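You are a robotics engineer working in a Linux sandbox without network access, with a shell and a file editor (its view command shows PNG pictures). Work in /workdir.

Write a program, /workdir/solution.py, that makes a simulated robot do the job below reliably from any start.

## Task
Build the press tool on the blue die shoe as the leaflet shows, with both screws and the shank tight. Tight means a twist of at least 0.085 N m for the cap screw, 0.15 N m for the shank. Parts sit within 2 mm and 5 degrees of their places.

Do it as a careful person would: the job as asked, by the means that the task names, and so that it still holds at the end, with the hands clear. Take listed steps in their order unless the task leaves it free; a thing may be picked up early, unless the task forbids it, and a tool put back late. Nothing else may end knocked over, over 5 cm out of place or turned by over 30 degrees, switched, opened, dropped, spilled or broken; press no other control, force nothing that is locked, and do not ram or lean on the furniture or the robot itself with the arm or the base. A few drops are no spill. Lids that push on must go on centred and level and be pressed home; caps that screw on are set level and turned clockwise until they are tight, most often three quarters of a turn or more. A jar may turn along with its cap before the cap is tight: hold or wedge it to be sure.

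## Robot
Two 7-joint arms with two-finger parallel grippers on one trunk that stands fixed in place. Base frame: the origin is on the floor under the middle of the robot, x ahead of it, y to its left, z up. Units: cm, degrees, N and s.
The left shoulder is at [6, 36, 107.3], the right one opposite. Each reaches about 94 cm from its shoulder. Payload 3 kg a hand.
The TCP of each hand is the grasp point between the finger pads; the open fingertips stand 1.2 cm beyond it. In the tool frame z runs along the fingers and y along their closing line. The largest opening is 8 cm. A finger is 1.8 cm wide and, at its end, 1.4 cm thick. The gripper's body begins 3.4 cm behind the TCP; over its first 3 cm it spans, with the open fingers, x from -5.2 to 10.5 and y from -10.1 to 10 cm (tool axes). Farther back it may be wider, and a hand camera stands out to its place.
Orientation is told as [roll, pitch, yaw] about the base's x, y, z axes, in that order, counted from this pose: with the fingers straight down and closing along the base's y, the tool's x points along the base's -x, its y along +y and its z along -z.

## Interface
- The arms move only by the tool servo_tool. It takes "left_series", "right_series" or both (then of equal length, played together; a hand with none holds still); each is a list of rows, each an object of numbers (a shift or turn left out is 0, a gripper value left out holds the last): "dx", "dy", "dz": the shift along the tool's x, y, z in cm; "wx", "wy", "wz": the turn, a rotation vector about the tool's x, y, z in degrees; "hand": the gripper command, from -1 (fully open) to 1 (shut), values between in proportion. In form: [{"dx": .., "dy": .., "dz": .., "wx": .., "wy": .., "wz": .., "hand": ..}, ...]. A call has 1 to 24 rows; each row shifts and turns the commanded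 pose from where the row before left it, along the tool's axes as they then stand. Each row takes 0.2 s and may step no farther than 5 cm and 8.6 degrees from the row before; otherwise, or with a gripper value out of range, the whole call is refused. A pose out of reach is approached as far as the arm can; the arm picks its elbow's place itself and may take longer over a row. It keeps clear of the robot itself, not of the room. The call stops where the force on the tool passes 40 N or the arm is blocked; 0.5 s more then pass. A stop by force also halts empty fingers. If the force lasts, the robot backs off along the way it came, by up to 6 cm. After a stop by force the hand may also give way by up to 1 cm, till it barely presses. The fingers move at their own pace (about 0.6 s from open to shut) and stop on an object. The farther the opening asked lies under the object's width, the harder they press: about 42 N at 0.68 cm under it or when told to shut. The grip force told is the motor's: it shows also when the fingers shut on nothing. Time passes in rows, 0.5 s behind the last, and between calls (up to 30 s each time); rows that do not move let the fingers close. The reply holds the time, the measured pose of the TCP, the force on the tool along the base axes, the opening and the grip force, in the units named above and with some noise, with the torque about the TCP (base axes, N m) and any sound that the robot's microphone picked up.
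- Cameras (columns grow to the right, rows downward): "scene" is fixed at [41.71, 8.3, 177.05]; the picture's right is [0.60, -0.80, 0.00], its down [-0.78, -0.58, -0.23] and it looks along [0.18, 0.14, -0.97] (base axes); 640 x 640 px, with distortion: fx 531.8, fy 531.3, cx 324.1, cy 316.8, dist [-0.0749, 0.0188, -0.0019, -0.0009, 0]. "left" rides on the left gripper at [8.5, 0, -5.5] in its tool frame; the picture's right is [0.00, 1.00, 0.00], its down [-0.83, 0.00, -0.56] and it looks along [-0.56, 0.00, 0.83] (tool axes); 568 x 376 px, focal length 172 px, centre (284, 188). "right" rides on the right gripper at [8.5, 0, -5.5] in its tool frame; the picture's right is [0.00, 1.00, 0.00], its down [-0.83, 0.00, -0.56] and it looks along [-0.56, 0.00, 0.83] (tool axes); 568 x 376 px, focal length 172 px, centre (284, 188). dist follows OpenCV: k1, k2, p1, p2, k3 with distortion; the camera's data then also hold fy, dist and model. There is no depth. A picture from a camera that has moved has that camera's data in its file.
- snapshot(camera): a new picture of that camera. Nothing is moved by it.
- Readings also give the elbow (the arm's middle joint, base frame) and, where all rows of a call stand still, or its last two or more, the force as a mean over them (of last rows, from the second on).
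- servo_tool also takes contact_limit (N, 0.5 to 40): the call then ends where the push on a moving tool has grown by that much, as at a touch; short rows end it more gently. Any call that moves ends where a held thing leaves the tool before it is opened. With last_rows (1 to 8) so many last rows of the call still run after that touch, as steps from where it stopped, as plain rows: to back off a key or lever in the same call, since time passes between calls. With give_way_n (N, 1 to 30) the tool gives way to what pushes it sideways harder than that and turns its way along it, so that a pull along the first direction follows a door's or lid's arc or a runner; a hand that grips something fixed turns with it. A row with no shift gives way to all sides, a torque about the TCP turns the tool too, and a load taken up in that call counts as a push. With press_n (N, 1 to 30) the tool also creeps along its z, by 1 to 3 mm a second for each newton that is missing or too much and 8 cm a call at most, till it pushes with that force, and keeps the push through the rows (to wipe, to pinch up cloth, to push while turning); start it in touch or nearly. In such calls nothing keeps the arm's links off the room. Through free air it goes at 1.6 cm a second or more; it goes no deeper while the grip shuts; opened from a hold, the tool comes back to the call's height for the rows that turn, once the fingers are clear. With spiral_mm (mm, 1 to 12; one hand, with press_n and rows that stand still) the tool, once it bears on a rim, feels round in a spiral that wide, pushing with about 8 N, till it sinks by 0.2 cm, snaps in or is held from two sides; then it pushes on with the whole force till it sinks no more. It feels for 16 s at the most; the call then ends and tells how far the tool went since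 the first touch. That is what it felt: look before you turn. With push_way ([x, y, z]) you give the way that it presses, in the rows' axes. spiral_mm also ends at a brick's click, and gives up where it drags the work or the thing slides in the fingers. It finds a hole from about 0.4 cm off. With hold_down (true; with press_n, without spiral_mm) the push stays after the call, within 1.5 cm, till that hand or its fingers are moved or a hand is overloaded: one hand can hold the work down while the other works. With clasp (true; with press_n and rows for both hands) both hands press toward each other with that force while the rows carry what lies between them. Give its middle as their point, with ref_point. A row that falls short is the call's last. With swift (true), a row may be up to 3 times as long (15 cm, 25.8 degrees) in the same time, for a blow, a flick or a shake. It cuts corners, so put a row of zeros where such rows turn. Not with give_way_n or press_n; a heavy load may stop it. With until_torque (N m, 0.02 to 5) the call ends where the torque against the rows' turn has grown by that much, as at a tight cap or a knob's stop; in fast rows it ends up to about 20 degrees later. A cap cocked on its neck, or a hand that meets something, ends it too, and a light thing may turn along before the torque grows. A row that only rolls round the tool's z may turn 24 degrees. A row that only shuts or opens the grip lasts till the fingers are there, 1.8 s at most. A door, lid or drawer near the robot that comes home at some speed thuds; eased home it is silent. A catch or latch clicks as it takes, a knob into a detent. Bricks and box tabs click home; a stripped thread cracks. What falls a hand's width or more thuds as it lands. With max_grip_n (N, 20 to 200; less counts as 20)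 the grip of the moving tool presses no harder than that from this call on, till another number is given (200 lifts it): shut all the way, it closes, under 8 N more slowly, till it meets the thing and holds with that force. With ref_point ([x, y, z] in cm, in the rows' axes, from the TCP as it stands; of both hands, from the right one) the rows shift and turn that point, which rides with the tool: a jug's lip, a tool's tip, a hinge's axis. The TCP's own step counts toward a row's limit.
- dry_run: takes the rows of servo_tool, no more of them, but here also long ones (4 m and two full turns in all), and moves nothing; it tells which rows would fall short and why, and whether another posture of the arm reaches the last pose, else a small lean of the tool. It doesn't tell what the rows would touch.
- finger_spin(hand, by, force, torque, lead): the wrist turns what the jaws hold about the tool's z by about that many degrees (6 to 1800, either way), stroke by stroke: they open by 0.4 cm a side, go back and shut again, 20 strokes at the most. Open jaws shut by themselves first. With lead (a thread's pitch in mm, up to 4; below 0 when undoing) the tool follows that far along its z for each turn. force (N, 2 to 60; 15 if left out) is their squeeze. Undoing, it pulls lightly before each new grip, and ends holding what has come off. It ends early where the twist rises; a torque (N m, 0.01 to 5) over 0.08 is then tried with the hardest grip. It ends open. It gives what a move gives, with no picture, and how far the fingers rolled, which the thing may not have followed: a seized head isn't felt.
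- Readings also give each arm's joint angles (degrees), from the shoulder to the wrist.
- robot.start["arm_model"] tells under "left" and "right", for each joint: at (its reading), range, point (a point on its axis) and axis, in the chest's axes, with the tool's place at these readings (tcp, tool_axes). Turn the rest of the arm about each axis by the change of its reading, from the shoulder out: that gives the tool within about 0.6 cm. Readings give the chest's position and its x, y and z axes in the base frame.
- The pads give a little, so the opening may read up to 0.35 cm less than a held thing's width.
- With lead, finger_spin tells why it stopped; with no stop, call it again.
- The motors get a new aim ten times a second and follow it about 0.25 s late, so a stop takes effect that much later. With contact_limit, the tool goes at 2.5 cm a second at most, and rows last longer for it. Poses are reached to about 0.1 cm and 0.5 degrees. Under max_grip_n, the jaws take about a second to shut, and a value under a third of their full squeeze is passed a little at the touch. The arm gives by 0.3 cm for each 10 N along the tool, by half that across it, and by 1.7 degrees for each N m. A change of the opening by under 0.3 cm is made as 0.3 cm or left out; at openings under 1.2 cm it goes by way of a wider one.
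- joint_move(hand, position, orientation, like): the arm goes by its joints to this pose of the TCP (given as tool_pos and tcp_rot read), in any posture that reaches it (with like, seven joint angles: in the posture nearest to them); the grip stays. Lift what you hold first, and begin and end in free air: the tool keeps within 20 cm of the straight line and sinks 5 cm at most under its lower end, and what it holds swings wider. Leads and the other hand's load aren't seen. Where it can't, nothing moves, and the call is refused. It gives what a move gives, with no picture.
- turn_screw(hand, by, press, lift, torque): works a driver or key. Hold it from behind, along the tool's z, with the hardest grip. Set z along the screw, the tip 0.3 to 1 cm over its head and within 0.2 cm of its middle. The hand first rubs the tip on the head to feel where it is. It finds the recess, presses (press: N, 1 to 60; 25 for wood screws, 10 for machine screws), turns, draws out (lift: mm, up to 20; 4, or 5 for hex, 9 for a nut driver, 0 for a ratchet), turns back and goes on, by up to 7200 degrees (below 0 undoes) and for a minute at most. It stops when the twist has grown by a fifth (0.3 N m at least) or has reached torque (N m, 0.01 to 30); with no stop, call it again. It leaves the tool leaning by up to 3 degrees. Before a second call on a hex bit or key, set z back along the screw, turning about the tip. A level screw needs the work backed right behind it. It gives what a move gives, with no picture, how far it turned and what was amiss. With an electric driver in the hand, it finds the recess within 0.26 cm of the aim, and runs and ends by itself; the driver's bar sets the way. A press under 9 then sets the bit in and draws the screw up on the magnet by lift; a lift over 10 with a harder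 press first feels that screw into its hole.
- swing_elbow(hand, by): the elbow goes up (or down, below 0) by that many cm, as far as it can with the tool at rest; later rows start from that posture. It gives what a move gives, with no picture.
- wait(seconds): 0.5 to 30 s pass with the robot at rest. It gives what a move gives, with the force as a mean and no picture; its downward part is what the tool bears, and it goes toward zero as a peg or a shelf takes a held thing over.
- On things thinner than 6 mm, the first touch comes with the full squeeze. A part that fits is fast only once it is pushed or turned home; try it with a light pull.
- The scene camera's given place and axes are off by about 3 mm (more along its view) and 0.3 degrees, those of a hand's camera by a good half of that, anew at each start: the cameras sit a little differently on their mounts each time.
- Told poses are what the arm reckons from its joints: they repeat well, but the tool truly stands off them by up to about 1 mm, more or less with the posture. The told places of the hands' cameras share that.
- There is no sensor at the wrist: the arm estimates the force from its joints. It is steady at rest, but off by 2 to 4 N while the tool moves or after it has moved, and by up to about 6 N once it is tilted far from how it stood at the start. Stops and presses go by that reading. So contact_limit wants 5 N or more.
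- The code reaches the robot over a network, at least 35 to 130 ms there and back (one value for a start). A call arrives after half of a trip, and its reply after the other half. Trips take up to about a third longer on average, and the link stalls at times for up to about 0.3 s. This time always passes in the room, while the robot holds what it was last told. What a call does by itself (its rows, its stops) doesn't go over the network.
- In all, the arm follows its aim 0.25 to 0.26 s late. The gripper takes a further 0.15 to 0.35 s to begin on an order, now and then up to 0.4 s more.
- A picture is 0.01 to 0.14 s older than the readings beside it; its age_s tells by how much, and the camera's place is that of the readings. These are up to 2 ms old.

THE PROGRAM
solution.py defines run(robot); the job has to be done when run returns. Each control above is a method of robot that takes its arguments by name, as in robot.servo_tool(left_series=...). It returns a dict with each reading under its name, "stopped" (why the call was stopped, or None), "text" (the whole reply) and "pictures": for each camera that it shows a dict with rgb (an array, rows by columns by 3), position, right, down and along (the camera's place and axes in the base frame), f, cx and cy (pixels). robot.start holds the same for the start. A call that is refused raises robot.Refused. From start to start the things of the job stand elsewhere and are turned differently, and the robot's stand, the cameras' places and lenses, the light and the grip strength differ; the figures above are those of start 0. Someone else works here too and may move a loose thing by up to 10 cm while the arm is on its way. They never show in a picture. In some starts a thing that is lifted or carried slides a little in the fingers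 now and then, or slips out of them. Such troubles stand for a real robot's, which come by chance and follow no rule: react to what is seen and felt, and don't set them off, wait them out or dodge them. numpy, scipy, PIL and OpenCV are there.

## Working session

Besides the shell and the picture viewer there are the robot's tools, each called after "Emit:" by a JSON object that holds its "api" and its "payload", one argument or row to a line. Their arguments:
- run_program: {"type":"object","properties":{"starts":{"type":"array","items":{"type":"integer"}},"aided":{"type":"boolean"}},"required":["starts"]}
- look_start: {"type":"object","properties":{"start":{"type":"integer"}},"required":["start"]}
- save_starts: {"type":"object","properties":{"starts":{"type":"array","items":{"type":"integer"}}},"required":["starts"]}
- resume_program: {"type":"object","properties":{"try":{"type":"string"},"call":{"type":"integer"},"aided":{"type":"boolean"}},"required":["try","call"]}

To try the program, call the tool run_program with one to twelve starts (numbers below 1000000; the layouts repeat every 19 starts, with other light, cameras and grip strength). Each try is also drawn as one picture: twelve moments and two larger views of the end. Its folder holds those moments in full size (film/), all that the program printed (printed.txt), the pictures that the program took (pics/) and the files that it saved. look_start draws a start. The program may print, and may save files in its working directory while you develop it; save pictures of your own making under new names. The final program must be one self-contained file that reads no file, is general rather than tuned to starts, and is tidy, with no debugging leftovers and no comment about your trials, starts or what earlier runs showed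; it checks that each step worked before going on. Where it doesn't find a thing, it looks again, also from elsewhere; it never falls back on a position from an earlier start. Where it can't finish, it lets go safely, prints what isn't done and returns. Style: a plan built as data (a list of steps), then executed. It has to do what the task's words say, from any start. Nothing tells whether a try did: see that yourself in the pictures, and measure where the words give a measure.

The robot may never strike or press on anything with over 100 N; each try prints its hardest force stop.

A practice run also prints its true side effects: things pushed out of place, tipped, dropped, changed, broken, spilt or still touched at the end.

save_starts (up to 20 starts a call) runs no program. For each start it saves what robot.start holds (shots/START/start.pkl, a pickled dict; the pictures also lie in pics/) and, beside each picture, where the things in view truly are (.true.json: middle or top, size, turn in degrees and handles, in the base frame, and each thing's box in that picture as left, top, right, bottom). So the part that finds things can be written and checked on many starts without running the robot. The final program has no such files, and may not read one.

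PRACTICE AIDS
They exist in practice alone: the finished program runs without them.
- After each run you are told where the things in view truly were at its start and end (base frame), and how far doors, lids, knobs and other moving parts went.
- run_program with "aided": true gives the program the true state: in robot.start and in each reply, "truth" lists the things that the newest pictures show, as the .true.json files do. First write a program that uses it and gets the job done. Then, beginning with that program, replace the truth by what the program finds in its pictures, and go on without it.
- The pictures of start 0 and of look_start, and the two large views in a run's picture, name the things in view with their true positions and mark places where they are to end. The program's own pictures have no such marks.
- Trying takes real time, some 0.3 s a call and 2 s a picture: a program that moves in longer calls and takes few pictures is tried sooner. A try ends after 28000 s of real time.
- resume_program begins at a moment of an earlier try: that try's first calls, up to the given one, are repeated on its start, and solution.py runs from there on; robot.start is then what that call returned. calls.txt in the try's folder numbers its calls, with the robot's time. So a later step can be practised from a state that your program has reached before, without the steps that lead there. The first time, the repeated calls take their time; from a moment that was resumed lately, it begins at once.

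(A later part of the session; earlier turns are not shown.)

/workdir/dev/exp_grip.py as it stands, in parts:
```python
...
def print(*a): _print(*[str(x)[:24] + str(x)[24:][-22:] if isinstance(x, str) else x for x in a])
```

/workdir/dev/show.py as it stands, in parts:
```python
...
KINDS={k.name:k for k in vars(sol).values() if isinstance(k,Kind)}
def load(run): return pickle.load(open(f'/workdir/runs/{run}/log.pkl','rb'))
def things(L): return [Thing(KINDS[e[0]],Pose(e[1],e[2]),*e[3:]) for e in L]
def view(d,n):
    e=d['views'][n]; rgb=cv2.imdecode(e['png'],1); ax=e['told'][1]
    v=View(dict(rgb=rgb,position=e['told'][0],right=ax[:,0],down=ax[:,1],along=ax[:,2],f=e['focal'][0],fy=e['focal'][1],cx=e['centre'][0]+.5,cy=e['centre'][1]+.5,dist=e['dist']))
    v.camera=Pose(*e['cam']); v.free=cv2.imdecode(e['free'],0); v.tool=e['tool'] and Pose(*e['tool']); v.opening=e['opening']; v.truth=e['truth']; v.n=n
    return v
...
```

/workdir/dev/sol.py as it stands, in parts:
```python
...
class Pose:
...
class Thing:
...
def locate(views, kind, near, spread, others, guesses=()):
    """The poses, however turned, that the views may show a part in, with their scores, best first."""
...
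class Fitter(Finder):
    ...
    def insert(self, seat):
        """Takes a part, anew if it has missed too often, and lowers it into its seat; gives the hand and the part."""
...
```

```bash
cd /workdir && cat src/h_screws.py src/i_plan.py; cat dev/t_locs.py; cat dev/inject.py
```

```text
# ------------------------------------------------------------------------------------------------------------ screwing

STROKE = 280.0
PITCH = {SCREW: 0.1, SHANK: 0.15}
TIGHT = {SCREW: 0.22, SHANK: 0.16}    # N m, with room for the noise of the readings
SOCKET_DEPTH = 0.4


class Builder(Fitter):
    """Adds what turns: the screws, the shank and the hex driver."""

    def at_seat(self, seat):
        return min(self.built(seat.kind), key=lambda thing: np.linalg.norm(thing.pose.pos - self.place_of(seat).pos))

    def square(self, guide):
        """Nudges the bridge, with all that is screwed to it, till it sits truly over the guide."""
        seat, ends = Seat(BRIDGE, 0, guide, 0), [(-PILLAR_X, 0, 0), (PILLAR_X, 0, 0)]
        top = self.built(BRIDGE)[0].pose.out(BRIDGE.height * UP)
        hand, tool = self.hand_for(top), None
        for tolerance in (0.08, 0.08, 0.11, 0.15):
            views = self.look_around(hand, Pose(top + 5 * UP, FINGERS_DOWN))
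            bridge, goal = self.sight_built(views, BRIDGE), self.sight_seat(views, seat)[0]
            if np.linalg.norm(bridge.out(ends) - goal.out(ends), axis=1).max() < tolerance:
                return
            tool = tool or min((bridge @ Pose((BRIDGE.height + 0.4) * UP, tool_axes(yaw)) for yaw in (0, 180)),
                               key=lambda grip: abs(hand.yaw_of(grip) - hand.easy_yaw(top)))
            self.travel(hand, tool.shifted(3 * UP), BRIDGE.width + 1.3)
            hand.feel(tool, limit=8, step=0.5)
            hand.fingers(0)
            tool = goal @ bridge.inverse() @ Pose(np.r_[hand.pose.pos[:2], tool.pos[2]], hand.pose.axes)
            hand.settle(tool)
            hand.fingers(BRIDGE.width + 1.3)
            hand.back_off(3 * UP)
        raise Trouble(f"the bridge does not sit truly over the {guide.name}")

    def straddle(self, seat):
        """Sets open fingers round the head of a screw or the shank, ready for a stroke; gives the hand."""
        kind, bridge = seat.kind, self.built(BRIDGE)[0]
        grip = [seat.x, 0, BRIDGE.height + (1.5 if kind is SCREW else 2.2)]
        hand = self.hand_for(bridge.pose.out(grip))
        axes = tool_axes(hand.easy_yaw(bridge.pose.out(grip)) + STROKE / 2)
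        self.travel(hand, Pose(bridge.pose.out(grip) + 4 * UP, axes), kind.width + 1.0)
        start = Pose(self.sight_built([hand.look()], BRIDGE).out(grip), axes)
        touched = hand.feel(start.shifted(3.5 * UP), start, limit=8, step=0.5)
        if touched and hand.pose.pos[2] > start.pos[2] + 0.3:
            hand.back_off(2 * UP)
            raise Trouble(f"the fingers met something over {seat}")
        return hand

    def run_down(self, seat):
        """Turns a screw or the shank down onto the bridge with the fingers."""
        kind, thing, hand = seat.kind, self.at_seat(seat), self.straddle(seat)
        way = LEVEL[kind] + kind.drums[-1][0] - LEVEL[BRIDGE] - BRIDGE.height
        for _ in range(int(way / PITCH[kind] * 360 / STROKE) + 1):
            hand.follow([hand.aim] + hand.roll(hand.aim.shifted(-0.15 * UP), STROKE), 0)
            hand.follow([hand.aim] + hand.roll(hand.aim.shifted(0.15 * UP), -STROKE), kind.width + 1.0)
        hand.back_off(4 * UP)
        if not self.sight_seated(thing, seat, hand, way):
            if kind is SCREW:
                self.square(PUNCH_PLATE)
            raise Trouble(f"{seat} has not gone down")

    def tighten_by_hand(self, seat):
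        hand = self.straddle(seat)
        idle = hand.idle_torque(hand.aim.pos)
        hand.fingers(0)
        hand.follow(hand.roll(hand.aim, STROKE - 20 * NOTCH, 12))
        tight = hand.wind(hand.aim.pos, 20, idle + TIGHT[seat.kind], 8)
        hand.fingers(seat.kind.width + 1.0)
        hand.back_off(4 * UP)
        if not tight:
            raise Trouble(f"{seat} is not tight yet")

    def swing_range(self, pose):
        """The tool poses, clockwise, through which the load can be turned at that pose without a break."""
        hand, thing = self.load.hand, self.load.thing
        points, runs = self.obstacles([thing]), [[]]
        tools = [pose @ upright(0, 0, 0, yaw) @ self.load.hold for yaw in range(0, 360, NOTCH)]
        for tool in sorted(tools, key=hand.yaw_of, reverse=True):
            if np.isfinite(self.stance_cost(hand, tool, thing.kind.width, points)):
                runs[-1].append(tool)
            else:
                runs.append([])
        longest = max(runs, key=len)
        return longest[max(len(longest) - 30, 0) // 2:][:30]

    def tighten(self, seat):
        """Sets the hex driver into a screw's head and turns it till the screw is tight."""
        def socket(screw):
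            return screw.pose.shifted((SCREW.height - SOCKET_DEPTH) * UP)

        def aim(views):
            thing.pose = self.sight_built(views, BRIDGE) @ upright(seat.x, 0, BRIDGE.height - SCREW.drums[-1][0])
            thing.pose = self.sight(views, thing, 0.06) or thing.pose
            return [socket(thing)]

        thing = self.at_seat(seat)
        if not self.load or len(self.swing_range(socket(thing))) < 16:
            self.return_driver()
            grasp = self.plan_grasp(self.to_hand(DRIVER), [socket(screw) for screw in self.built(SCREW)])
            if not grasp:
                raise Trouble("no grip is found for the hex driver")
            self.take(grasp)
        hand = self.load.hand
        for _ in HOPS:
            tools = self.swing_range(socket(thing)) or self.load.tools[-1:]
            tool = self.bring(tools[0], SOCKET_DEPTH, aim)[0]
            self.stance, pivot = None, tool.out(self.load.hold.inverse().pos)
            idle = hand.idle_torque(pivot)
            hand.feel(tool.shifted(0.6 * UP), tool.shifted(-0.3 * UP), limit=15, step=0.2)
            tight = hand.wind(pivot, len(tools) - 1, idle + TIGHT[SCREW], 4)
            for _ in range(3 * tight):
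                hand.twist(pivot, -NOTCH)
            hand.back_off(2 * UP)
            self.check_grip()
            self.load.misses = 0 if tight else self.load.misses + 1
            if tight:
                return
        self.return_driver()
        raise Trouble(f"the hex driver has not tightened {seat}")

    def return_driver(self):
        """Gets the hex driver into its stand, turned as it was if it can be."""
        for _ in range(4):
            driver = self.to_hand(DRIVER)[0]
            if driver.holder:
                return
            stances = [(socket, socket @ self.load.hold) for socket in self.sockets(driver) if self.load]
            if stances and self.stance_cost(self.load.hand, stances[0][1], DRIVER.width, self.obstacles([driver])) < 20:
                self.put_down(*stances[0])
            else:
                self.set_aside(driver)
            self.recover()
        raise Trouble("the hex driver is not in its stand")

    def clear_hands(self):
        """Sets down what is still held and parks both hands."""
        if self.load:
            with suppress(Trouble):
                self.set_aside(self.load.thing)
        if self.load:
            self.lay_down()
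        for hand in self.hands:
            self.make_room(hand)


# ------------------------------------------------------------------------------------------------------------ the plan

PLAN = [
    ("find the parts", Builder.find_all),
    ("measure the cameras", Builder.calibrate),
    *[(f"fetch each far {kind.name}", Builder.gather, kind) for kind in (BUSH, SPRING)],
    *[(f"put in {seat}", Builder.fit, seat) for seat in STACK + SCREWS],
    ("line up the bridge", Builder.square, PUNCH_PLATE),
    *[(f"run down {seat}", Builder.run_down, seat) for seat in SCREWS],
    *[(f"tighten {seat}", Builder.tighten, seat) for seat in SCREWS],
    ("put the hex driver back", Builder.return_driver),
    (f"put in {TOP}", Builder.fit, TOP),
    (f"run down {TOP}", Builder.run_down, TOP),
    (f"tighten {TOP}", Builder.tighten_by_hand, TOP),
    ("square up the tool", Builder.square, SHOE),
    ("take the hands away", Builder.clear_hands),
]
ATTEMPTS = 15


def attempt(builder, name, action, *details):
    """Carries out a step, again after each trouble; tells whether it is done."""
    builder.surveyed = False
    for _ in range(ATTEMPTS):
        try:
            builder.recover()
            action(builder, *details)
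            return True
        except (Trouble, builder.robot.Refused) as trouble:
            print(f"{name}: {trouble}")
    return False


def run(robot):
    builder = Builder(robot)
    for number, step in enumerate(PLAN):
        if not attempt(builder, *step):
            with suppress(Trouble, robot.Refused):
                builder.clear_hands()
            print("Not done:", "; ".join(name for name, *_ in PLAN[number:-1] or PLAN[-1:]))
            return
    print("The press tool is built.")
# regression of locate over logged close looks: t_locs.py glob [part/parts]
import sys, glob, os; os.environ['OMP_NUM_THREADS']=os.environ['OPENBLAS_NUM_THREADS']='1'; sys.path.insert(0,'/workdir/dev')
from show import *
np.set_printoptions(precision=2, suppress=True)
runs=sorted(r for g in sys.argv[1].split(',') for r in glob.glob('/workdir/runs/'+g))
if len(sys.argv)>2: a,b=map(int,sys.argv[2].split('/')); runs=runs[a::b]
for r in runs:
    r=os.path.basename(r)
    try: d=load(r)
    except Exception: continue
    cv2.setNumThreads(1)
    for L in d.get('locs',[])[:24]:
        V=[view(d,n) for n in L['n']]; k=KINDS[L['kind']]
        old=[f for f in d['fits'] if f['who']=='locate' and f['n']==[L['n'][-1]]][0]
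        if old['s']<0.5: continue
        s,p=locate(V,k,L['near'],L['spread'],things(L['others']),[Pose(*g) for g in L['guesses']])[0]
        o=Pose(*old['pose']); m=lambda p:Thing(k,p).middle
        T=[t for v in V for t in v.truth if t['name'].endswith(k.name)]
        e=lambda p:min([np.linalg.norm(m(p)-t['centre']) for t in T],default=-1)
        ch=np.linalg.norm(m(p)-m(o))>0.25 or abs(s-old['s'])>0.03
        print('*' if ch else ' ',r,L['n'][-1],k.name,L['spread'],'old %.2f t%.0f e%.2f'%(old['s'],o.tilt,e(o)),'new %.2f t%.0f e%.2f'%(s,p.tilt,e(p)),m(p),flush=True)

# ===== practice only: lets go of some parts on the way, to exercise the recovery =====
_CHANCE = {'guide pillar': .15, 'die bush': .1, 'die spring': .15, 'stripper plate': .4, 'punch plate': .4, 'punch': .3, 'clamp bridge': .4, 'cap screw': .2, 'hex driver': .6, 'shank': .6}
class _Butter:
    def __init__(s, r):
        s._r = r; s.start = r.start; s.Refused = r.Refused; s.left = {}
        s.rng = np.random.default_rng(int(abs(r.start['left_tool_pos'][0] * 1000)))
    def __getattr__(s, name): return getattr(s._r, name)
    def servo_tool(s, **k):
        b = _STATE['b']; load = b and b.load; key = load and load.hand.side + '_series'
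        if load and key in k and any(f.name == 'glide' for f in _tb.extract_stack()):
            name = _STEPS[-1]['name'] if load.thing.kind is not DRIVER else 'driver'
            if name not in s.left: s.left[name] = int(s.rng.integers(2, 45)) if s.rng.random() < _CHANCE[load.thing.kind.name] else -1
            n, rows = s.left[name], k[key]; s.left[name] -= len(rows)
            if 0 <= n < len(rows):
                n = min(n, 20); opened = {'hand': 1 - (load.thing.kind.width + 0.5) / 4}
                s._r.servo_tool(**{key: rows[:n] + [{**r, **opened} for r in (rows[n:] + [{'dx': 0}] * 3)[:3]]})
                _STATE['n'] += 1
                o = dict(s._r.servo_tool(**{key: [{'hand': 1}] * 2})); o['stopped'] = 'DROP'; return o
        return s._r.servo_tool(**k)
_run2 = run
def run(robot): _run2(_Butter(robot))
_print = print
def print(*a): _print(*[str(x).replace('put in the ', '').replace('arm did not get there: ', '') for x in a])
```

```bash
cd /workdir && sed -n 200,420p src/f_bench.py
```

```text
        return hand

    def look_around(self, hand, tool, turns=(-90, 90)):
        """Pictures from the tool pose, or as near over it as there is room, with the wrist at each of the turns."""
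        turns = sorted(turns, reverse=bool(hand.wound(hand.aim) > 0))
        tool = tool @ upright(0, 0, 0, hand.wound(tool) - turns[0])
        tool.pos[2] = max(tool.pos[2], self.headroom(hand, hand.roll(tool, turns[0] - turns[-1])))
        self.travel(hand, hand.within_reach(tool, 0.45), WIDEST)
        views = [hand.look()]
        for angle in -np.diff(turns):
            hand.glide(hand.roll(hand.aim, angle, 18))
            views.append(hand.look())
        for view, sheet in product(views, map(leaflet_skin, self.leaflets)):
            ahead = sheet[view.camera.into(sheet)[:, 2] > 0.3]
            if view.shows(ahead).any():
                view.cover(ahead)
        return views

    def look_down(self, point):
        """Pictures from three sides, with the TCP of a hand at the point."""
        point = np.maximum(point, (42, self.wall + WALL_ROOM, 0))
        hand = self.hand_for(point)
        return self.look_around(hand, hand.within_reach(Pose(point, FINGERS_DOWN), 1.0), (-115, 0, 115))


# ------------------------------------------------------------------------------------------------------ choosing grips

LEANS = (0, 8, -8, 14, -14, 20, -20, 27, -27, -34, -42)
GAP = 0.8    # how much wider than a part the fingers open


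@dataclass(eq=False)
class Grasp:
    hand: Hand
    thing: Thing
    hold: Pose                # the tool in the thing's frame
    tools: list               # the tool's poses where it takes the thing and at the goals
    cost: float
    first_hold: Pose = None   # the hold as it was when the fingers shut
    misses: int = 0           # how often the thing has met a rim since


def tip_depth(lean):
    """How far over a face the TCP is when the fingertips just clear it."""
    return np.abs(heading(lean)) @ [1.2, 0.9, 0] + 0.13


def holds(kind, pose, lean):
    """The ways in which a tool with this lean may sit on a part as it stands or lies, with their costs."""
    usual = kind.grip + tip_depth(lean) - tip_depth(0)
    if on_end(kind, pose):
        for end in (-1, 1):
            spot = np.array([end * (kind.box[0] / 2 - 1.5), 0, kind.grip])
            yield max(lean, 0), Pose(spot, turn([0, 90 * end, 0]) @ tool_axes(0, -lean))
        return
    if kind.box:
        face, cost = (end_over_end(kind), max(lean, 0)) if pose.tilt > 90 else (upright(0, 0, 0), 0)
        for x, z in product((0, -1.5, 1.5, -3, 3), np.unique(np.maximum(usual, tip_depth(lean) + [-1, 0, 0.25]))):
            yield cost + 4 * abs(x) + 10 * (z - usual), face @ Pose(np.array([x - 0.35, 0, z]), tool_axes(0, lean))
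        return
    if pose.tilt < 15:
        yield 0, Pose(usual * UP, tool_axes(0, lean))
        return
    low, high, radius = kind.drums[-1]
    waist = high - min((high - low) / 2, 1.3)
    for along in [*np.arange(waist, min(waist - 0.1, low + 2.5), -1.6)] + [high - 0.3] * (pose.tilt < 70):
        spot = pose.out(along * UP) + max(tip_depth(lean) - radius, 0) * UP
        for yaw in bearing(pose.axes[:, 2]) + np.array([0, 180]):
            yield 0.5 * abs(waist - along), pose.inverse() @ Pose(spot, tool_axes(yaw, lean))


class Planner(Bench):
    """Chooses the hand and the grip for a thing."""

    def __init__(self, robot):
        super().__init__(robot)
        self.failed = []    # (hand, tool pose) of each stance that has not worked

    def stance_cost(self, hand, tool, opening, points):
        """How awkward a tool pose is; infinite where it is out of reach or too near to something."""
        lean = 180 - tool.tilt
        if lean > 64 or abs(tool.axes[2, 1]) > 0.5:
            return np.inf
        spare = min(hand.spare_reach(tool), hand.spare_reach(tool.shifted(8 * UP)))
        twist, wrist = abs(hand.wound(tool)), hand.wrist(tool)
        apart = min(self.apart(hand, tool.pos), self.apart(hand, wrist))
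        if spare < 0.45 or twist > 135 or apart < 23 or min(tool.pos[1], wrist[1]) < self.wall + WALL_ROOM:
            return np.inf
        fingers, body = hand_clearance(tool, opening, points, hand.forearm(tool))
        if fingers < 0.08 or body < 0.4:
            return np.inf
        failures = sum(other is hand and np.linalg.norm(tried.pos - tool.pos) < 1.2
                       and np.linalg.norm(tried.axes - tool.axes) < 0.4 for other, tried in self.failed)
        elbow_at_wall = max(lean - 35, 0) * (0.4 + max(tool.axes[1, 2], 0)) * (hand.sign < 0)
        return (lean / 6 + elbow_at_wall + 4 * max(1.5 - spare, 0) + (twist / 90) ** 2 + 0.1 * max(34 - apart, 0)
                + 12 * max(0.6 - fingers, 0) + 4 * max(1.6 - body, 0) + 10 * failures)

    def best_stance(self, hand, thing, pose, hold, points=None):
        """The cheapest tool pose that holds the thing at pose, turned any way that it may be, with its cost."""
        points = self.obstacles([thing]) if points is None else points
        points = points[np.linalg.norm(points - pose.pos, axis=1) < 32]
        tools = [pose @ upright(0, 0, 0, yaw) @ hold for yaw in thing.kind.turns]
        return min(((self.stance_cost(hand, tool, thing.kind.width + GAP, points), tool) for tool in tools),
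                   key=lambda stance: stance[0])

    def cheapest_grasp(self, things, goals):
        best = Grasp(None, None, None, [], np.inf)
        obstacles = {thing: self.obstacles([thing]) for thing in things}
        starts = [(thing, pose) for thing in things for pose in thing.ways_up]
        for lean, (thing, start), hand in product(LEANS, starts, self.hands):
            for cost, hold in holds(thing.kind, start, lean):
                tools = []
                for pose in [start, *goals]:
                    if cost + abs(lean) / 6 * (not tools) >= best.cost:
                        break
                    extra, tool = self.best_stance(hand, thing, pose, hold, obstacles[thing])
                    cost, tools = cost + extra, tools + [tool]
                else:
                    best = min(best, Grasp(hand, thing, hold, tools, cost), key=lambda grasp: grasp.cost)
        return best if best.hand else None

    def plan_grasp(self, things, goals):
        """The best way to take one of the things and bring it to the goals without a new grip, or None."""
        for _ in range(8):
            grasp = self.cheapest_grasp([thing for thing in things if thing.holder or thing.balks < 3], goals)
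            if not grasp or all(tool.tilt > 165 for tool in grasp.tools):
                return grasp
            self.make_room(grasp.hand)
            for count in range(1, len(grasp.tools) + 1):
                if not grasp.hand.reaches(grasp.tools[:count]):
                    self.failed.append((grasp.hand, grasp.tools[count - 1]))
                    break
            else:
                return grasp
        return None

    def resting_places(self, thing):
        """Poses on the bare bench in which a thing can be let go to stand, or else to lie handily."""
        kind, spots = thing.kind, self.free_spots(thing)
        if kind.stands:
            yield from (resting(kind, spot, yaw) for spot, yaw in product(spots, (-90, 0) if kind.box else (0,)))
        if kind.box and not kind.recess:
            return
        if kind.stands:
            yield from (resting(kind, spot, yaw, 24) for spot, yaw in product(spots, (0, -60, 60)))
        if kind.recess:
            yield from (resting(kind, spot, yaw, 90) for spot, yaw in product(spots, (90, -90)))
        points, lies = self.obstacles([thing]), []
        for spot, yaw in product(spots, range(0, 360, 30)):
            pose = resting(kind, spot, yaw, lying_tilt(kind))
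            tool = pose @ next(holds(kind, pose, LEANS[-1]))[1]
            if thing.pose.tilt > 150 and len(kind.drums) > 1:
                pose = resting(kind, spot + 0.7 * UP, yaw, 120)
            lies.append((min(self.stance_cost(hand, tool, WIDEST, points) for hand in self.hands), pose))
        yield from (pose for cost, pose in sorted(lies, key=lambda lie: lie[0])[:6] if np.isfinite(cost))

    def plan_snatch(self, thing):
        """A hand, a tool pose and an opening that take a round part whichever way it will come, or None."""
        body, points = thing.pose.out(skin(thing.kind)), self.obstacles([thing])
        spot, plans = thing.pose.out(core(thing.kind)).mean(0), [(np.inf, None)]
        points = points[np.linalg.norm(points - spot, axis=1) < 32]
        for yaw, lean, aside, depth in product(range(0, 360, 15), LEANS, (0, -0.5, 0.5), (1.0, 0.7, 0.4)):
            tool = Pose(spot + aside * heading(yaw) + (tip_depth(lean) - depth) * UP, tool_axes(yaw, lean))
            x, y, _ = np.abs(tool.into(body)).T
            opening = 2 * y[x < 1.4].max() + GAP
            if opening < WIDEST and not thing.kind.box:
                plans += [(self.stance_cost(hand, tool, opening, points) + 1.5 * opening + 6 * (abs(aside) - depth),
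                           (hand, tool, opening)) for hand in self.hands]
        return min(plans, key=lambda plan: plan[0])[1]

    def pushes(self, thing, points):
        """Level shifts that would bring a thing to where a hand takes it with ease, best first."""
        def cost_after(shift):
            pose = thing.pose.shifted(shift)
            return min(20, *[self.best_stance(hand, thing, pose, hold, points)[0]
                             for hand in self.hands for _, hold in holds(thing.kind, pose, 0)])

        lengthwise, steps = bearing(thing.pose.axes[:, 0 if thing.kind.box else 2]), np.arange(1, 16)[:, None]
        shifts = np.array([steps * heading(lengthwise + angle) for angle in range(0, 360, 15)])
        middles = thing.middle + shifts.reshape(-1, 3)
        free = possible(thing.kind, middles, np.tile(thing.pose.axes, (len(middles), 1, 1)), self.others(thing))
        shifts = shifts[:, 2::3][np.logical_and.accumulate(free.reshape(shifts.shape[:2]), 1)[:, 2::3]]
        room = np.minimum(self.room_at(thing.middle + shifts, thing), 6)
        rights_it = -4 * unit(shifts) @ thing.pose.axes[:, 2] * (thing.kind is BRIDGE)
        costs = [cost_after(shift) + 0.2 * np.linalg.norm(shift) for shift in shifts]
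        return shifts[np.argsort(costs - room - rights_it)]

    def plan_push(self, thing):
        """A hand, the poses through which its shut fingertips push a thing into the open and its shift, or None.

        The bridge is pushed near its top, so that it tips over if it stands on its side.
        """
        body, points = thing.pose.out(skin(thing.kind)), self.obstacles([thing])
        points = points[np.linalg.norm(points - thing.middle, axis=1) < 40]
        level = thing.top - 1.1 if thing.kind is BRIDGE else max(body[:, 2].min(), TABLE)
        with_body, under = np.vstack([points, body]), np.r_[thing.middle[:2], level]
        for shift in self.pushes(thing, points):
            way, plans = unit(shift), []
            rear = under + ((body - under) @ way).min() * way
            for hand, yaw, lean, aside in product(self.hands, range(0, 360, 90), LEANS, (0, -0.7, 0.7)):
                axes = tool_axes(bearing(way) + yaw, lean)
                tool = Pose(rear + aside * np.cross(UP, way) + (tip_depth(lean) + 0.1) * UP, axes)
                path = [tool.shifted(by) for by in np.linspace(-(2 + abs(lean) / 40) * way, shift - 1.2 * way, 8)]
                rides_up = 1.8 * axes[:, 2] @ way > min((radius for *_, radius in thing.kind.drums), default=0.5)
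                cost = 3 * abs(aside) + (np.inf if rides_up else self.stance_cost(hand, path[0], 0, with_body))
                if np.isfinite(cost):
                    plans.append((cost, hand, path))
            for _, hand, path in sorted(plans, key=lambda plan: plan[0]):
                if all(np.isfinite(self.stance_cost(hand, tool, 0, points)) for tool in path[1:]):
                    return hand, path, shift
        return None
```

```bash
cd /workdir && cat dev/show.py | head -60; cat > /tmp/t_shank.py <<'EOF'
import sys, glob, os; sys.path.insert(0,'/workdir/dev')
from show import *
np.set_printoptions(precision=2, suppress=True)
for r in sorted(glob.glob('/workdir/runs/*')):
    r=os.path.basename(r)
    if not any(r.startswith(x) for x in sys.argv[1].split(',')): continue
    try: d=load(r)
    except Exception: continue
    for L in d.get('locs',[]):
        if L['kind']!='shank' or L['spread']>4: continue
        V=[view(d,n) for n in L['n']]; k=KINDS[L['kind']]
        found=locate(V,k,L['near'],L['spread'],things(L['others']),[Pose(*g) for g in L['guesses']])
        m=lambda p:Thing(k,p).middle
        T=[t for v in V for t in v.truth if t['name'].endswith(k.name)]
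        print(r,L['n'][-1],'truth',{a:b for a,b in T[0].items() if a in('centre','size','turn','tilt','rot')} if T else None, 'guesses',[np.round(g[0],1).tolist() for g in L['guesses']])
        for s,p in found[:4]: print('    %.2f t%.0f'%(s,p.tilt),m(p))
EOF
ls runs | tail -30
```

```text
# show.py run out cols scale crop(l,t,r,b or -) [raw] n n n ...   : logged views with fits drawn
import sys, pickle, cv2, numpy as np
sys.path.insert(0,'/workdir/dev'); import sol
from sol import *
KINDS={k.name:k for k in vars(sol).values() if isinstance(k,Kind)}
def load(run): return pickle.load(open(f'/workdir/runs/{run}/log.pkl','rb'))
def things(L): return [Thing(KINDS[e[0]],Pose(e[1],e[2]),*e[3:]) for e in L]
def view(d,n):
    e=d['views'][n]; rgb=cv2.imdecode(e['png'],1); ax=e['told'][1]
    v=View(dict(rgb=rgb,position=e['told'][0],right=ax[:,0],down=ax[:,1],along=ax[:,2],f=e['focal'][0],fy=e['focal'][1],cx=e['centre'][0]+.5,cy=e['centre'][1]+.5,dist=e['dist']))
    v.camera=Pose(*e['cam']); v.free=cv2.imdecode(e['free'],0); v.tool=e['tool'] and Pose(*e['tool']); v.opening=e['opening']; v.truth=e['truth']; v.n=n
    return v
if __name__=='__main__':
    run,out,cols,sc,crop=sys.argv[1:6]; ns=sys.argv[6:]; raw=ns[0]=='raw'; ns=ns[raw:]; cols=int(cols); sc=float(sc)
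    D={}; ims=[]
    for n in ns:
        r,n=(n.split(':') if ':' in n else (run,n)); n=int(n); d=D.setdefault(r,None) or load(r); D[r]=d
        v=view(d,n); l,t,rr,b=(0,0,v.rgb.shape[1],v.rgb.shape[0]) if crop=='-' else map(int,crop.split(','))
        im=cv2.resize(v.rgb[t:b,l:rr].astype(np.uint8),None,fx=sc,fy=sc,interpolation=cv2.INTER_CUBIC)
        for f in d['fits']:
            if n==f['n'][-1] and not raw and f['kind'] in KINDS:
                p,_=seen_outline(v,KINDS[f['kind']],Pose(*f['pose']),things(f.get('others',[])))
                if len(p):
                  for q,s in zip(v.project(p),v.shows(p)):
                    cv2.circle(im,tuple(np.round(((q+.5-[l,t])*sc-.5)*16).astype(int).tolist()),16,(255,0,255) if s else (0,200,255),-1,cv2.LINE_AA,4)
        cv2.putText(im,f'{r[-8:]} {n}',(3,14),0,.5,(255,255,0)); ims.append(im)
    h=max(i.shape[0] for i in ims); w=max(i.shape[1] for i in ims); M=np.zeros((h*((len(ims)+cols-1)//cols),w*cols,3),np.uint8)
    for j,im in enumerate(ims): M[j//cols*h:j//cols*h+im.shape[0],j%cols*w:j%cols*w+im.shape[1]]=im
    cv2.imwrite(out,M[...,::-1])
034_start125
034_start126
034_start127
034_start128
034_start134
035_start62
035_start63
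035_start64
035_start68
036_start63
036_start64
036_start68
037_start49
037_start68
038_start129
038_start130
038_start131
038_start132
038_start133
038_start135
038_start136
038_start137
038_start138
038_start139
039_start65
039_start66
039_start67
039_start69
039_start70
039_start71
```

```bash
cd /workdir && (timeout 550 python3 /tmp/t_shank.py 029,030,031 > /tmp/s1.txt 2>&1 & timeout 550 python3 /tmp/t_shank.py 033,035,036,039 > /tmp/s2.txt 2>&1; wait); cat /tmp/s1.txt /tmp/s2.txt | cut -c1-260
```

```text
029_start38 1402 truth {'centre': [66.0, 7.2, 86.0], 'size': [2.5, 2.5, 3.9], 'tilt': 0} guesses [[65.9, 7.0, 87.8], [56.1, 30.2, 75.7], [66.0, 7.0, 84.0]]
    0.82 t0 [65.96  7.17 86.  ]
    0.68 t29 [65.31  7.26 86.35]
    0.57 t0 [65.96  7.17 86.1 ]
    0.56 t40 [65.64  7.29 87.08]
029_start39 1188 truth {'centre': [60.6, 8.6, 75.9], 'size': [2.5, 2.5, 3.9], 'tilt': 0} guesses [[60.7, 6.7, 89.7], [60.5, 16.5, 75.7], [61.0, -3.0, 84.0]]
    0.84 t12 [60.26  8.64 76.11]
    0.75 t15 [61.04  8.74 75.99]
    0.68 t163 [60.57  8.53 76.95]
    0.60 t18 [60.61  8.09 75.97]
029_start44 934 truth {'centre': [46.1, 8.9, 75.9], 'size': [2.5, 2.5, 3.9], 'tilt': 180} guesses [[52.1, 11.2, 87.5], [52.1, 11.2, 75.7], [61.0, -13.0, 84.0]]
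    0.80 t180 [46.11  8.94 75.95]
    0.80 t180 [46.11  8.94 75.95]
    0.80 t180 [46.11  8.93 75.95]
    0.79 t180 [46.1   8.93 75.95]
029_start44 956 truth {'centre': [46.1, 8.9, 75.9], 'size': [2.5, 2.5, 3.9], 'tilt': 180} guesses [[46.5, 8.9, 74.0], [52.1, 11.2, 75.7], [61.0, -13.0, 84.0]]
    0.81 t180 [46.13  8.93 75.95]
    0.81 t180 [46.14  8.93 75.95]
    0.72 t179 [46.13  8.93 76.13]
    0.48 t0 [46.48  8.88 75.95]
029_start44 974 truth {'centre': [46.3, 8.4, 76.0], 'size': [2.5, 2.5, 3.9], 'tilt': 180} guesses [[48.5, 0.2, 77.9], [52.1, 11.2, 75.7], [61.0, -13.0, 84.0]]
    -0.16 t180 [48.38  0.25 75.95]
    -0.16 t89 [51.34  3.14 76.92]
    -0.18 t37 [51.27  2.74 77.07]
    -0.18 t150 [47.26  2.65 78.5 ]
029_start44 993 truth {'centre': [46.3, 8.4, 76.0], 'size': [2.5, 2.5, 3.9], 'tilt': 180} guesses [[48.5, 0.2, 77.9], [52.1, 11.2, 75.7], [61.0, -13.0, 84.0]]
    0.81 t180 [46.29  8.38 75.95]
    0.70 t179 [46.28  8.4  76.15]
    0.57 t180 [46.28  8.18 75.95]
    0.48 t180 [45.91  8.56 75.95]
029_start44 1011 truth None guesses [[46.3, -0.6, 77.9], [52.1, 11.2, 75.7], [61.0, -13.0, 84.0]]
    0.72 t180 [46.61 -0.69 75.95]
    0.63 t180 [46.62 -0.7  75.95]
    0.63 t180 [46.64 -0.7  75.95]
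    0.63 t180 [46.62 -0.7  75.95]
029_start44 1030 truth None guesses [[46.3, -0.6, 77.9], [52.1, 11.2, 75.7], [61.0, -13.0, 84.0]]
    0.77 t180 [46.61 -0.69 75.95]
    0.68 t180 [46.62 -0.68 75.95]
    0.68 t180 [46.68 -0.64 75.95]
    0.68 t180 [46.62 -0.68 75.95]
029_start44 1049 truth None guesses [[46.6, -3.7, 77.9], [52.1, 11.2, 75.7], [61.0, -13.0, 84.0]]
    0.72 t180 [46.65 -0.72 75.95]
    0.72 t180 [46.65 -0.72 75.95]
    0.62 t178 [46.66 -0.68 76.15]
    0.51 t1 [46.65 -0.68 75.29]
029_start44 1068 truth None guesses [[46.6, -3.7, 77.9], [52.1, 11.2, 75.7], [61.0, -13.0, 84.0]]
    0.56 t180 [46.63 -0.68 75.95]
    0.55 t180 [46.62 -0.66 75.95]
    0.53 t179 [46.64 -0.69 76.16]
    0.42 t24 [46.69 -0.43 77.82]
029_start44 1079 truth None guesses [[46.6, -3.7, 77.9], [52.1, 11.2, 75.7], [61.0, -13.0, 84.0]]
    0.25 t0 [52.13 11.16 77.65]
    0.18 t90 [51.5   9.78 77.85]
    0.10 t90 [51.35  9.78 77.85]
    0.06 t90 [52.23  9.53 76.4 ]
029_start44 1090 truth None guesses [[46.6, -3.7, 77.9], [52.1, 11.2, 75.7], [61.0, -13.0, 84.0]]
    0.52 t90 [62.45 -9.84 77.65]
    0.40 t96 [62.41 -9.92 76.54]
    0.34 t90 [62.41 -9.76 77.65]
    0.32 t84 [ 63.3  -13.1   81.98]
029_start44 1110 truth None guesses [[46.6, -3.7, 77.9], [52.1, 11.2, 75.7], [61.0, -13.0, 84.0]]
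    0.59 t180 [46.63 -0.71 75.95]
    0.57 t179 [46.63 -0.71 76.17]
    0.51 t180 [46.8  -0.85 75.95]
    0.41 t44 [45.86 -0.34 76.29]
029_start44 1121 truth None guesses [[46.6, -3.7, 77.9], [52.1, 11.2, 75.7], [61.0, -13.0, 84.0]]
    0.28 t0 [51.99 11.18 77.65]
    0.23 t90 [52.22  9.48 75.25]
    0.23 t90 [51.71  9.59 77.85]
    0.20 t90 [51.68  9.72 77.85]
029_start44 1132 truth None guesses [[46.6, -3.7, 77.9], [52.1, 11.2, 75.7], [61.0, -13.0, 84.0]]
    0.32 t90 [39.07 -3.86 75.25]
    0.32 t90 [39.09 -3.15 75.25]
    0.30 t90 [38.9  -4.11 75.25]
    0.28 t90 [39.06 -3.1  75.25]
029_start44 1152 truth {'centre': [46.6, -3.6, 76.0], 'size': [2.5, 2.5, 3.9], 'tilt': 180} guesses [[46.7, -3.7, 77.9], [52.1, 11.2, 75.7], [61.0, -13.0, 84.0]]
    0.74 t180 [46.62 -3.53 75.95]
    0.73 t180 [46.63 -3.57 75.95]
    0.65 t180 [46.62 -3.53 75.95]
    0.64 t179 [46.62 -3.53 76.13]
029_start44 1166 truth {'centre': [46.6, -6.4, 76.0], 'size': [2.5, 2.5, 3.9], 'tilt': 180} guesses [[46.6, -6.5, 77.9], [52.1, 11.2, 75.7], [61.0, -13.0, 84.0]]
    0.83 t180 [46.6  -6.33 75.95]
    0.74 t180 [46.6  -6.33 75.95]
    0.74 t180 [46.6  -6.33 75.95]
    0.73 t180 [46.63 -6.35 75.95]
029_start44 1181 truth {'centre': [46.6, -3.4, 76.0], 'size': [2.5, 2.5, 3.9], 'tilt': 180} guesses [[46.6, -3.3, 77.9], [52.1, 11.2, 75.7], [61.0, -13.0, 84.0]]
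    0.75 t180 [46.58 -3.37 75.95]
    0.67 t180 [46.7  -3.42 75.95]
    0.66 t178 [46.59 -3.38 76.14]
    0.66 t180 [46.58 -3.41 75.95]
029_start44 1201 truth None guesses [[46.6, -6.4, 77.9], [52.1, 11.2, 75.7], [61.0, -13.0, 84.0]]
    0.73 t180 [46.6  -6.25 75.95]
    0.65 t180 [46.59 -6.24 75.95]
    0.60 t180 [46.47 -6.14 75.95]
    0.56 t179 [46.59 -6.25 76.18]
029_start44 1216 truth {'centre': [46.6, -3.3, 76.0], 'size': [2.5, 2.5, 3.9], 'tilt': 180} guesses [[46.6, -3.3, 77.9], [52.1, 11.2, 75.7], [61.0, -13.0, 84.0]]
    0.72 t180 [46.59 -3.31 75.95]
    0.64 t180 [46.61 -3.33 75.95]
    0.63 t180 [46.61 -3.33 75.95]
    0.55 t180 [46.76 -3.44 75.95]
029_start44 1230 truth None guesses [[46.6, -6.3, 77.9], [52.1, 11.2, 75.7], [61.0, -13.0, 84.0]]
    0.76 t180 [46.59 -6.1  75.95]
    0.67 t180 [46.59 -6.1  75.95]
    0.67 t180 [46.56 -6.07 75.95]
    0.58 t178 [46.59 -6.09 76.16]
029_start44 1249 truth {'centre': [46.6, -3.3, 76.0], 'size': [2.5, 2.5, 3.9], 'tilt': 180} guesses [[46.6, -3.1, 77.9], [52.1, 11.2, 75.7], [61.0, -13.0, 84.0]]
    0.82 t180 [46.63 -3.27 75.95]
    0.73 t180 [46.63 -3.27 75.95]
    0.73 t180 [46.63 -3.28 75.95]
    0.73 t180 [46.6  -3.28 75.95]
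029_start44 1263 truth {'centre': [46.7, -6.1, 76.0], 'size': [2.5, 2.5, 3.9], 'tilt': 180} guesses [[46.6, -6.3, 77.9], [52.1, 11.2, 75.7], [61.0, -13.0, 84.0]]
    0.73 t180 [46.72 -6.08 75.95]
    0.64 t180 [46.72 -6.1  75.95]
    0.64 t180 [46.72 -6.06 75.95]
    0.63 t179 [46.72 -6.07 76.14]
029_start44 1283 truth {'centre': [46.7, -3.3, 76.0], 'size': [2.5, 2.5, 3.9], 'tilt': 180} guesses [[46.7, -3.1, 77.9], [52.1, 11.2, 75.7], [61.0, -13.0, 84.0]]
    0.74 t180 [46.69 -3.26 75.95]
    0.65 t180 [46.69 -3.3  75.95]
    0.65 t180 [46.7  -3.29 75.95]
    0.62 t180 [46.74 -3.38 75.95]
029_start44 1302 truth {'centre': [47.1, -6.4, 76.0], 'size': [2.5, 2.5, 3.9], 'tilt': 180} guesses [[46.7, -6.3, 77.9], [52.1, 11.2, 75.7], [61.0, -13.0, 84.0]]
    0.76 t180 [47.01 -6.36 75.95]
    0.66 t180 [47.03 -6.36 75.95]
    0.66 t180 [46.9  -6.43 75.95]
    0.66 t179 [47.04 -6.36 76.12]
029_start44 1320 truth None guesses [[47.0, -3.4, 77.9], [52.1, 11.2, 75.7], [61.0, -13.0, 84.0]]
    0.65 t180 [47.42 -3.3  75.95]
    0.64 t180 [47.48 -3.26 75.95]
    0.61 t180 [47.2  -3.41 75.95]
    0.56 t179 [47.41 -3.29 76.18]
029_start44 1339 truth None guesses [[47.0, -3.4, 77.9], [52.1, 11.2, 75.7], [61.0, -13.0, 84.0]]
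    0.66 t180 [47.45 -3.33 75.95]
    0.66 t180 [47.4  -3.28 75.95]
    0.66 t180 [47.26 -3.41 75.95]
    0.66 t180 [47.4  -3.28 75.95]
029_start44 1350 truth None guesses [[47.0, -3.4, 77.9], [52.1, 11.2, 75.7], [61.0, -13.0, 84.0]]
    0.22 t0 [52.04 11.22 77.65]
    0.04 t87 [52.4   9.62 76.44]
    0.02 t89 [51.98 12.77 76.39]
    -0.01 t86 [53.65 11.69 76.51]
029_start44 1361 truth None guesses [[47.0, -3.4, 77.9], [52.1, 11.2, 75.7], [61.0, -13.0, 84.0]]
    0.33 t90 [ 62.89 -12.53  77.65]
    0.26 t90 [ 63.13 -12.51  77.65]
    0.15 t92 [ 63.17 -12.51  82.2 ]
    0.14 t96 [ 58.8  -10.24  81.63]
029_start44 1381 truth None guesses [[47.0, -3.4, 77.9], [52.1, 11.2, 75.7], [61.0, -13.0, 84.0]]
    0.67 t180 [47.4  -3.29 75.95]
    0.67 t180 [47.4  -3.29 75.95]
    0.64 t180 [47.18 -3.33 75.95]
    0.59 t178 [47.4  -3.28 76.18]
029_start44 1392 truth None guesses [[47.0, -3.4, 77.9], [52.1, 11.2, 75.7], [61.0, -13.0, 84.0]]
    0.31 t139 [36.69  8.74 77.75]
    0.30 t138 [35.97  8.74 76.92]
    0.14 t90 [38.98  0.94 75.25]
    0.13 t90 [38.99  1.02 75.25]
029_start44 1402 truth None guesses [[47.0, -3.4, 77.9], [52.1, 11.2, 75.7], [61.0, -13.0, 84.0]]
    0.26 t0 [52.06 11.2  77.65]
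    0.06 t84 [52.04  9.59 76.54]
    0.05 t89 [52.16 12.76 76.4 ]
    0.04 t88 [50.66 11.67 76.47]
029_start44 1419 truth {'centre': [46.6, -6.1, 76.0], 'size': [2.5, 2.5, 3.9], 'tilt': 180} guesses [[46.6, -6.2, 77.9], [52.1, 11.2, 75.7], [61.0, -13.0, 84.0]]
    0.78 t180 [46.62 -6.09 75.95]
    0.69 t180 [46.62 -6.09 75.95]
    0.69 t180 [46.62 -6.09 75.95]
    0.59 t179 [46.63 -6.1  76.16]
029_start44 1437 truth None guesses [[46.6, -3.1, 77.9], [52.1, 11.2, 75.7], [61.0, -13.0, 84.0]]
    0.80 t180 [46.96 -3.04 75.95]
    0.65 t180 [46.95 -3.19 75.95]
    0.65 t180 [46.83 -2.93 75.95]
    0.65 t180 [46.98 -3.01 75.95]
029_start44 1451 truth {'centre': [47.0, -6.1, 76.0], 'size': [2.5, 2.5, 3.9], 'tilt': 180} guesses [[47.0, -6.0, 77.9], [52.1, 11.2, 75.7], [61.0, -13.0, 84.0]]
    0.79 t180 [47.01 -6.03 75.95]
    0.71 t180 [47.   -6.02 75.95]
    0.70 t180 [47.01 -6.03 75.95]
    0.70 t180 [47.01 -6.06 75.95]
029_start44 1466 truth {'centre': [47.1, -3.3, 76.0], 'size': [2.5, 2.5, 3.9], 'tilt': 180} guesses [[47.0, -3.0, 77.9], [52.1, 11.2, 75.7], [61.0, -13.0, 84.0]]
    0.81 t180 [47.12 -3.28 75.95]
    0.72 t180 [47.12 -3.29 75.95]
    0.72 t180 [47.12 -3.28 75.95]
    0.65 t179 [47.12 -3.28 76.12]
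029_start44 1485 truth {'centre': [47.2, -5.9, 76.0], 'size': [2.5, 2.5, 3.9], 'tilt': 180} guesses [[47.1, -6.3, 77.9], [52.1, 11.2, 75.7], [61.0, -13.0, 84.0]]
    0.69 t180 [47.17 -6.07 75.95]
    0.68 t180 [47.19 -5.94 75.95]
    0.68 t180 [47.21 -5.93 75.95]
    0.59 t178 [47.21 -5.92 76.18]
029_start44 1504 truth {'centre': [47.2, -5.9, 76.0], 'size': [2.5, 2.5, 3.9], 'tilt': 180} guesses [[47.1, -6.3, 77.9], [52.1, 11.2, 75.7], [61.0, -13.0, 84.0]]
    0.63 t180 [47.21 -5.91 75.95]
    0.62 t180 [47.18 -6.12 75.95]
    0.56 t177 [47.21 -5.91 76.16]
    0.54 t180 [46.9  -5.64 75.95]
029_start44 1515 truth {'centre': [47.2, -5.9, 76.0], 'size': [2.5, 2.5, 3.9], 'tilt': 180} guesses [[47.1, -6.3, 77.9], [52.1, 11.2, 75.7], [61.0, -13.0, 84.0]]
    0.42 t90 [62.25 -9.71 77.65]
    0.37 t90 [62.16 -9.77 77.65]
    0.36 t66 [ 63.22 -16.03  80.28]
    0.28 t90 [ 63.34 -12.94  81.95]
029_start44 1535 truth {'centre': [47.2, -5.9, 76.0], 'size': [2.5, 2.5, 3.9], 'tilt': 180} guesses [[47.1, -6.3, 77.9], [52.1, 11.2, 75.7], [61.0, -13.0, 84.0]]
    0.63 t180 [47.17 -6.1  75.95]
    0.61 t180 [47.21 -5.93 75.95]
    0.53 t180 [46.88 -5.59 75.95]
    0.53 t177 [47.21 -5.92 76.17]
029_start44 1546 truth {'centre': [47.2, -5.9, 76.0], 'size': [2.5, 2.5, 3.9], 'tilt': 180} guesses [[47.1, -6.3, 77.9], [52.1, 11.2, 75.7], [61.0, -13.0, 84.0]]
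    0.30 t90 [52.18  9.48 75.25]
    0.27 t0 [51.98 11.19 77.65]
    0.19 t90 [51.59  9.73 77.85]
    0.18 t90 [51.57  9.76 77.85]
029_start44 1557 truth {'centre': [47.2, -5.9, 76.0], 'size': [2.5, 2.5, 3.9], 'tilt': 180} guesses [[47.1, -6.3, 77.9], [52.1, 11.2, 75.7], [61.0, -13.0, 84.0]]
    0.42 t90 [62.13 -9.77 77.65]
    0.41 t89 [ 63.23 -12.7   82.11]
    0.27 t90 [ 63.02 -12.61  77.65]
    0.27 t90 [ 63.02 -12.6   77.65]
029_start44 1566 truth {'centre': [47.2, -5.9, 76.0], 'size': [2.5, 2.5, 3.9], 'tilt': 180} guesses [[62.6, -8.0, 79.8], [52.1, 11.2, 75.7], [61.0, -13.0, 84.0]]
    0.74 t90 [62.6  -9.91 79.75]
    0.45 t90 [ 62.   -11.06  77.65]
    0.40 t90 [ 61.96 -10.17  77.65]
    0.37 t90 [ 61.94 -10.17  77.65]
029_start44 1575 truth {'centre': [47.2, -5.9, 76.0], 'size': [2.5, 2.5, 3.9], 'tilt': 180} guesses [[62.6, -8.0, 79.8], [52.1, 11.2, 75.7], [61.0, -13.0, 84.0]]
    0.70 t90 [62.62 -9.81 79.75]
    0.26 t90 [ 61.89 -10.7   77.65]
    0.24 t90 [ 61.91 -10.7   77.65]
    0.22 t90 [61.81 -9.17 77.65]
029_start44 1594 truth {'centre': [47.2, -5.9, 76.0], 'size': [2.5, 2.5, 3.9], 'tilt': 180} guesses [[62.6, -8.0, 79.8], [52.1, 11.2, 75.7], [61.0, -13.0, 84.0]]
    0.77 t90 [62.6  -9.87 79.75]
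    0.66 t90 [62.64 -9.86 79.75]
    0.56 t90 [62.75 -9.97 79.75]
    0.37 t90 [61.94 -9.93 77.65]
029_start44 1603 truth {'centre': [47.2, -5.9, 76.0], 'size': [2.5, 2.5, 3.9], 'tilt': 180} guesses [[62.6, -7.9, 79.8], [52.1, 11.2, 75.7], [61.0, -13.0, 84.0]]
    0.73 t90 [62.62 -9.76 79.75]
    0.42 t90 [ 62.04 -11.12  77.65]
    0.26 t90 [ 62.04 -11.17  77.65]
    0.24 t90 [61.83 -9.72 77.65]
029_start44 1612 truth {'centre': [47.2, -5.9, 76.0], 'size': [2.5, 2.5, 3.9], 'tilt': 180} guesses [[62.7, -7.8, 79.8], [52.1, 11.2, 75.7], [61.0, -13.0, 84.0]]
    0.73 t90 [62.63 -9.71 79.75]
    0.36 t90 [61.84 -9.71 77.65]
    0.33 t90 [61.91 -9.72 77.65]
    0.29 t90 [ 62.   -11.08  77.65]
029_start44 1621 truth {'centre': [47.2, -5.9, 76.0], 'size': [2.5, 2.5, 3.9], 'tilt': 180} guesses [[62.6, -7.8, 79.8], [52.1, 11.2, 75.7], [61.0, -13.0, 84.0]]
    0.78 t90 [62.69 -9.64 79.75]
    0.64 t90 [62.79 -9.   79.75]
    0.39 t93 [62.82 -8.98 78.95]
    0.38 t90 [ 61.98 -10.01  77.65]
029_start45 889 truth {'centre': [61.1, 2.1, 86.0], 'size': [2.5, 2.5, 3.9], 'tilt': 0} guesses [[61.1, 2.0, 87.5], [48.3, 20.4, 75.7], [61.0, 2.0, 84.0]]
    0.78 t0 [61.05  2.14 86.  ]
    0.60 t17 [61.36  2.08 86.14]
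    0.48 t46 [60.36  2.07 87.1 ]
    0.43 t179 [61.03  2.15 86.92]
029_start53 1469 truth {'centre': [56.0, -7.8, 86.0], 'size': [2.5, 2.5, 3.9], 'tilt': 0} guesses [[56.0, -8.1, 87.7], [48.9, 10.0, 75.7], [56.0, -8.0, 84.0]]
    0.93 t0 [56.03 -7.84 86.  ]
    0.70 t32 [56.5  -8.21 86.4 ]
    0.57 t26 [55.42 -7.98 86.26]
    0.57 t0 [56.03 -7.83 86.08]
029_start55 991 truth {'centre': [55.7, 28.0, 77.6], 'size': [2.5, 2.5, 3.9], 'tilt': 0} guesses [[55.6, 28.0, 94.7], [55.7, 28.1, 75.7], [56.0, 7.0, 84.0]]
    0.92 t0 [55.69 28.06 77.65]
    0.71 t180 [55.66 28.1  78.55]
    0.70 t180 [55.67 28.08 78.55]
    0.70 t180 [55.68 28.08 78.55]
039_start71 1071 truth {'centre': [75.2, 20.1, 75.9], 'size': [2.5, 2.5, 3.9], 'tilt': 180} guesses [[75.3, 11.4, 89.7], [73.6, 26.6, 75.7], [76.0, 7.0, 84.0]]
    0.76 t14 [75.19 20.21 76.39]
    0.75 t180 [75.27 20.18 75.95]
    0.75 t180 [75.27 20.17 75.95]
    0.75 t180 [75.27 20.16 75.95]
```

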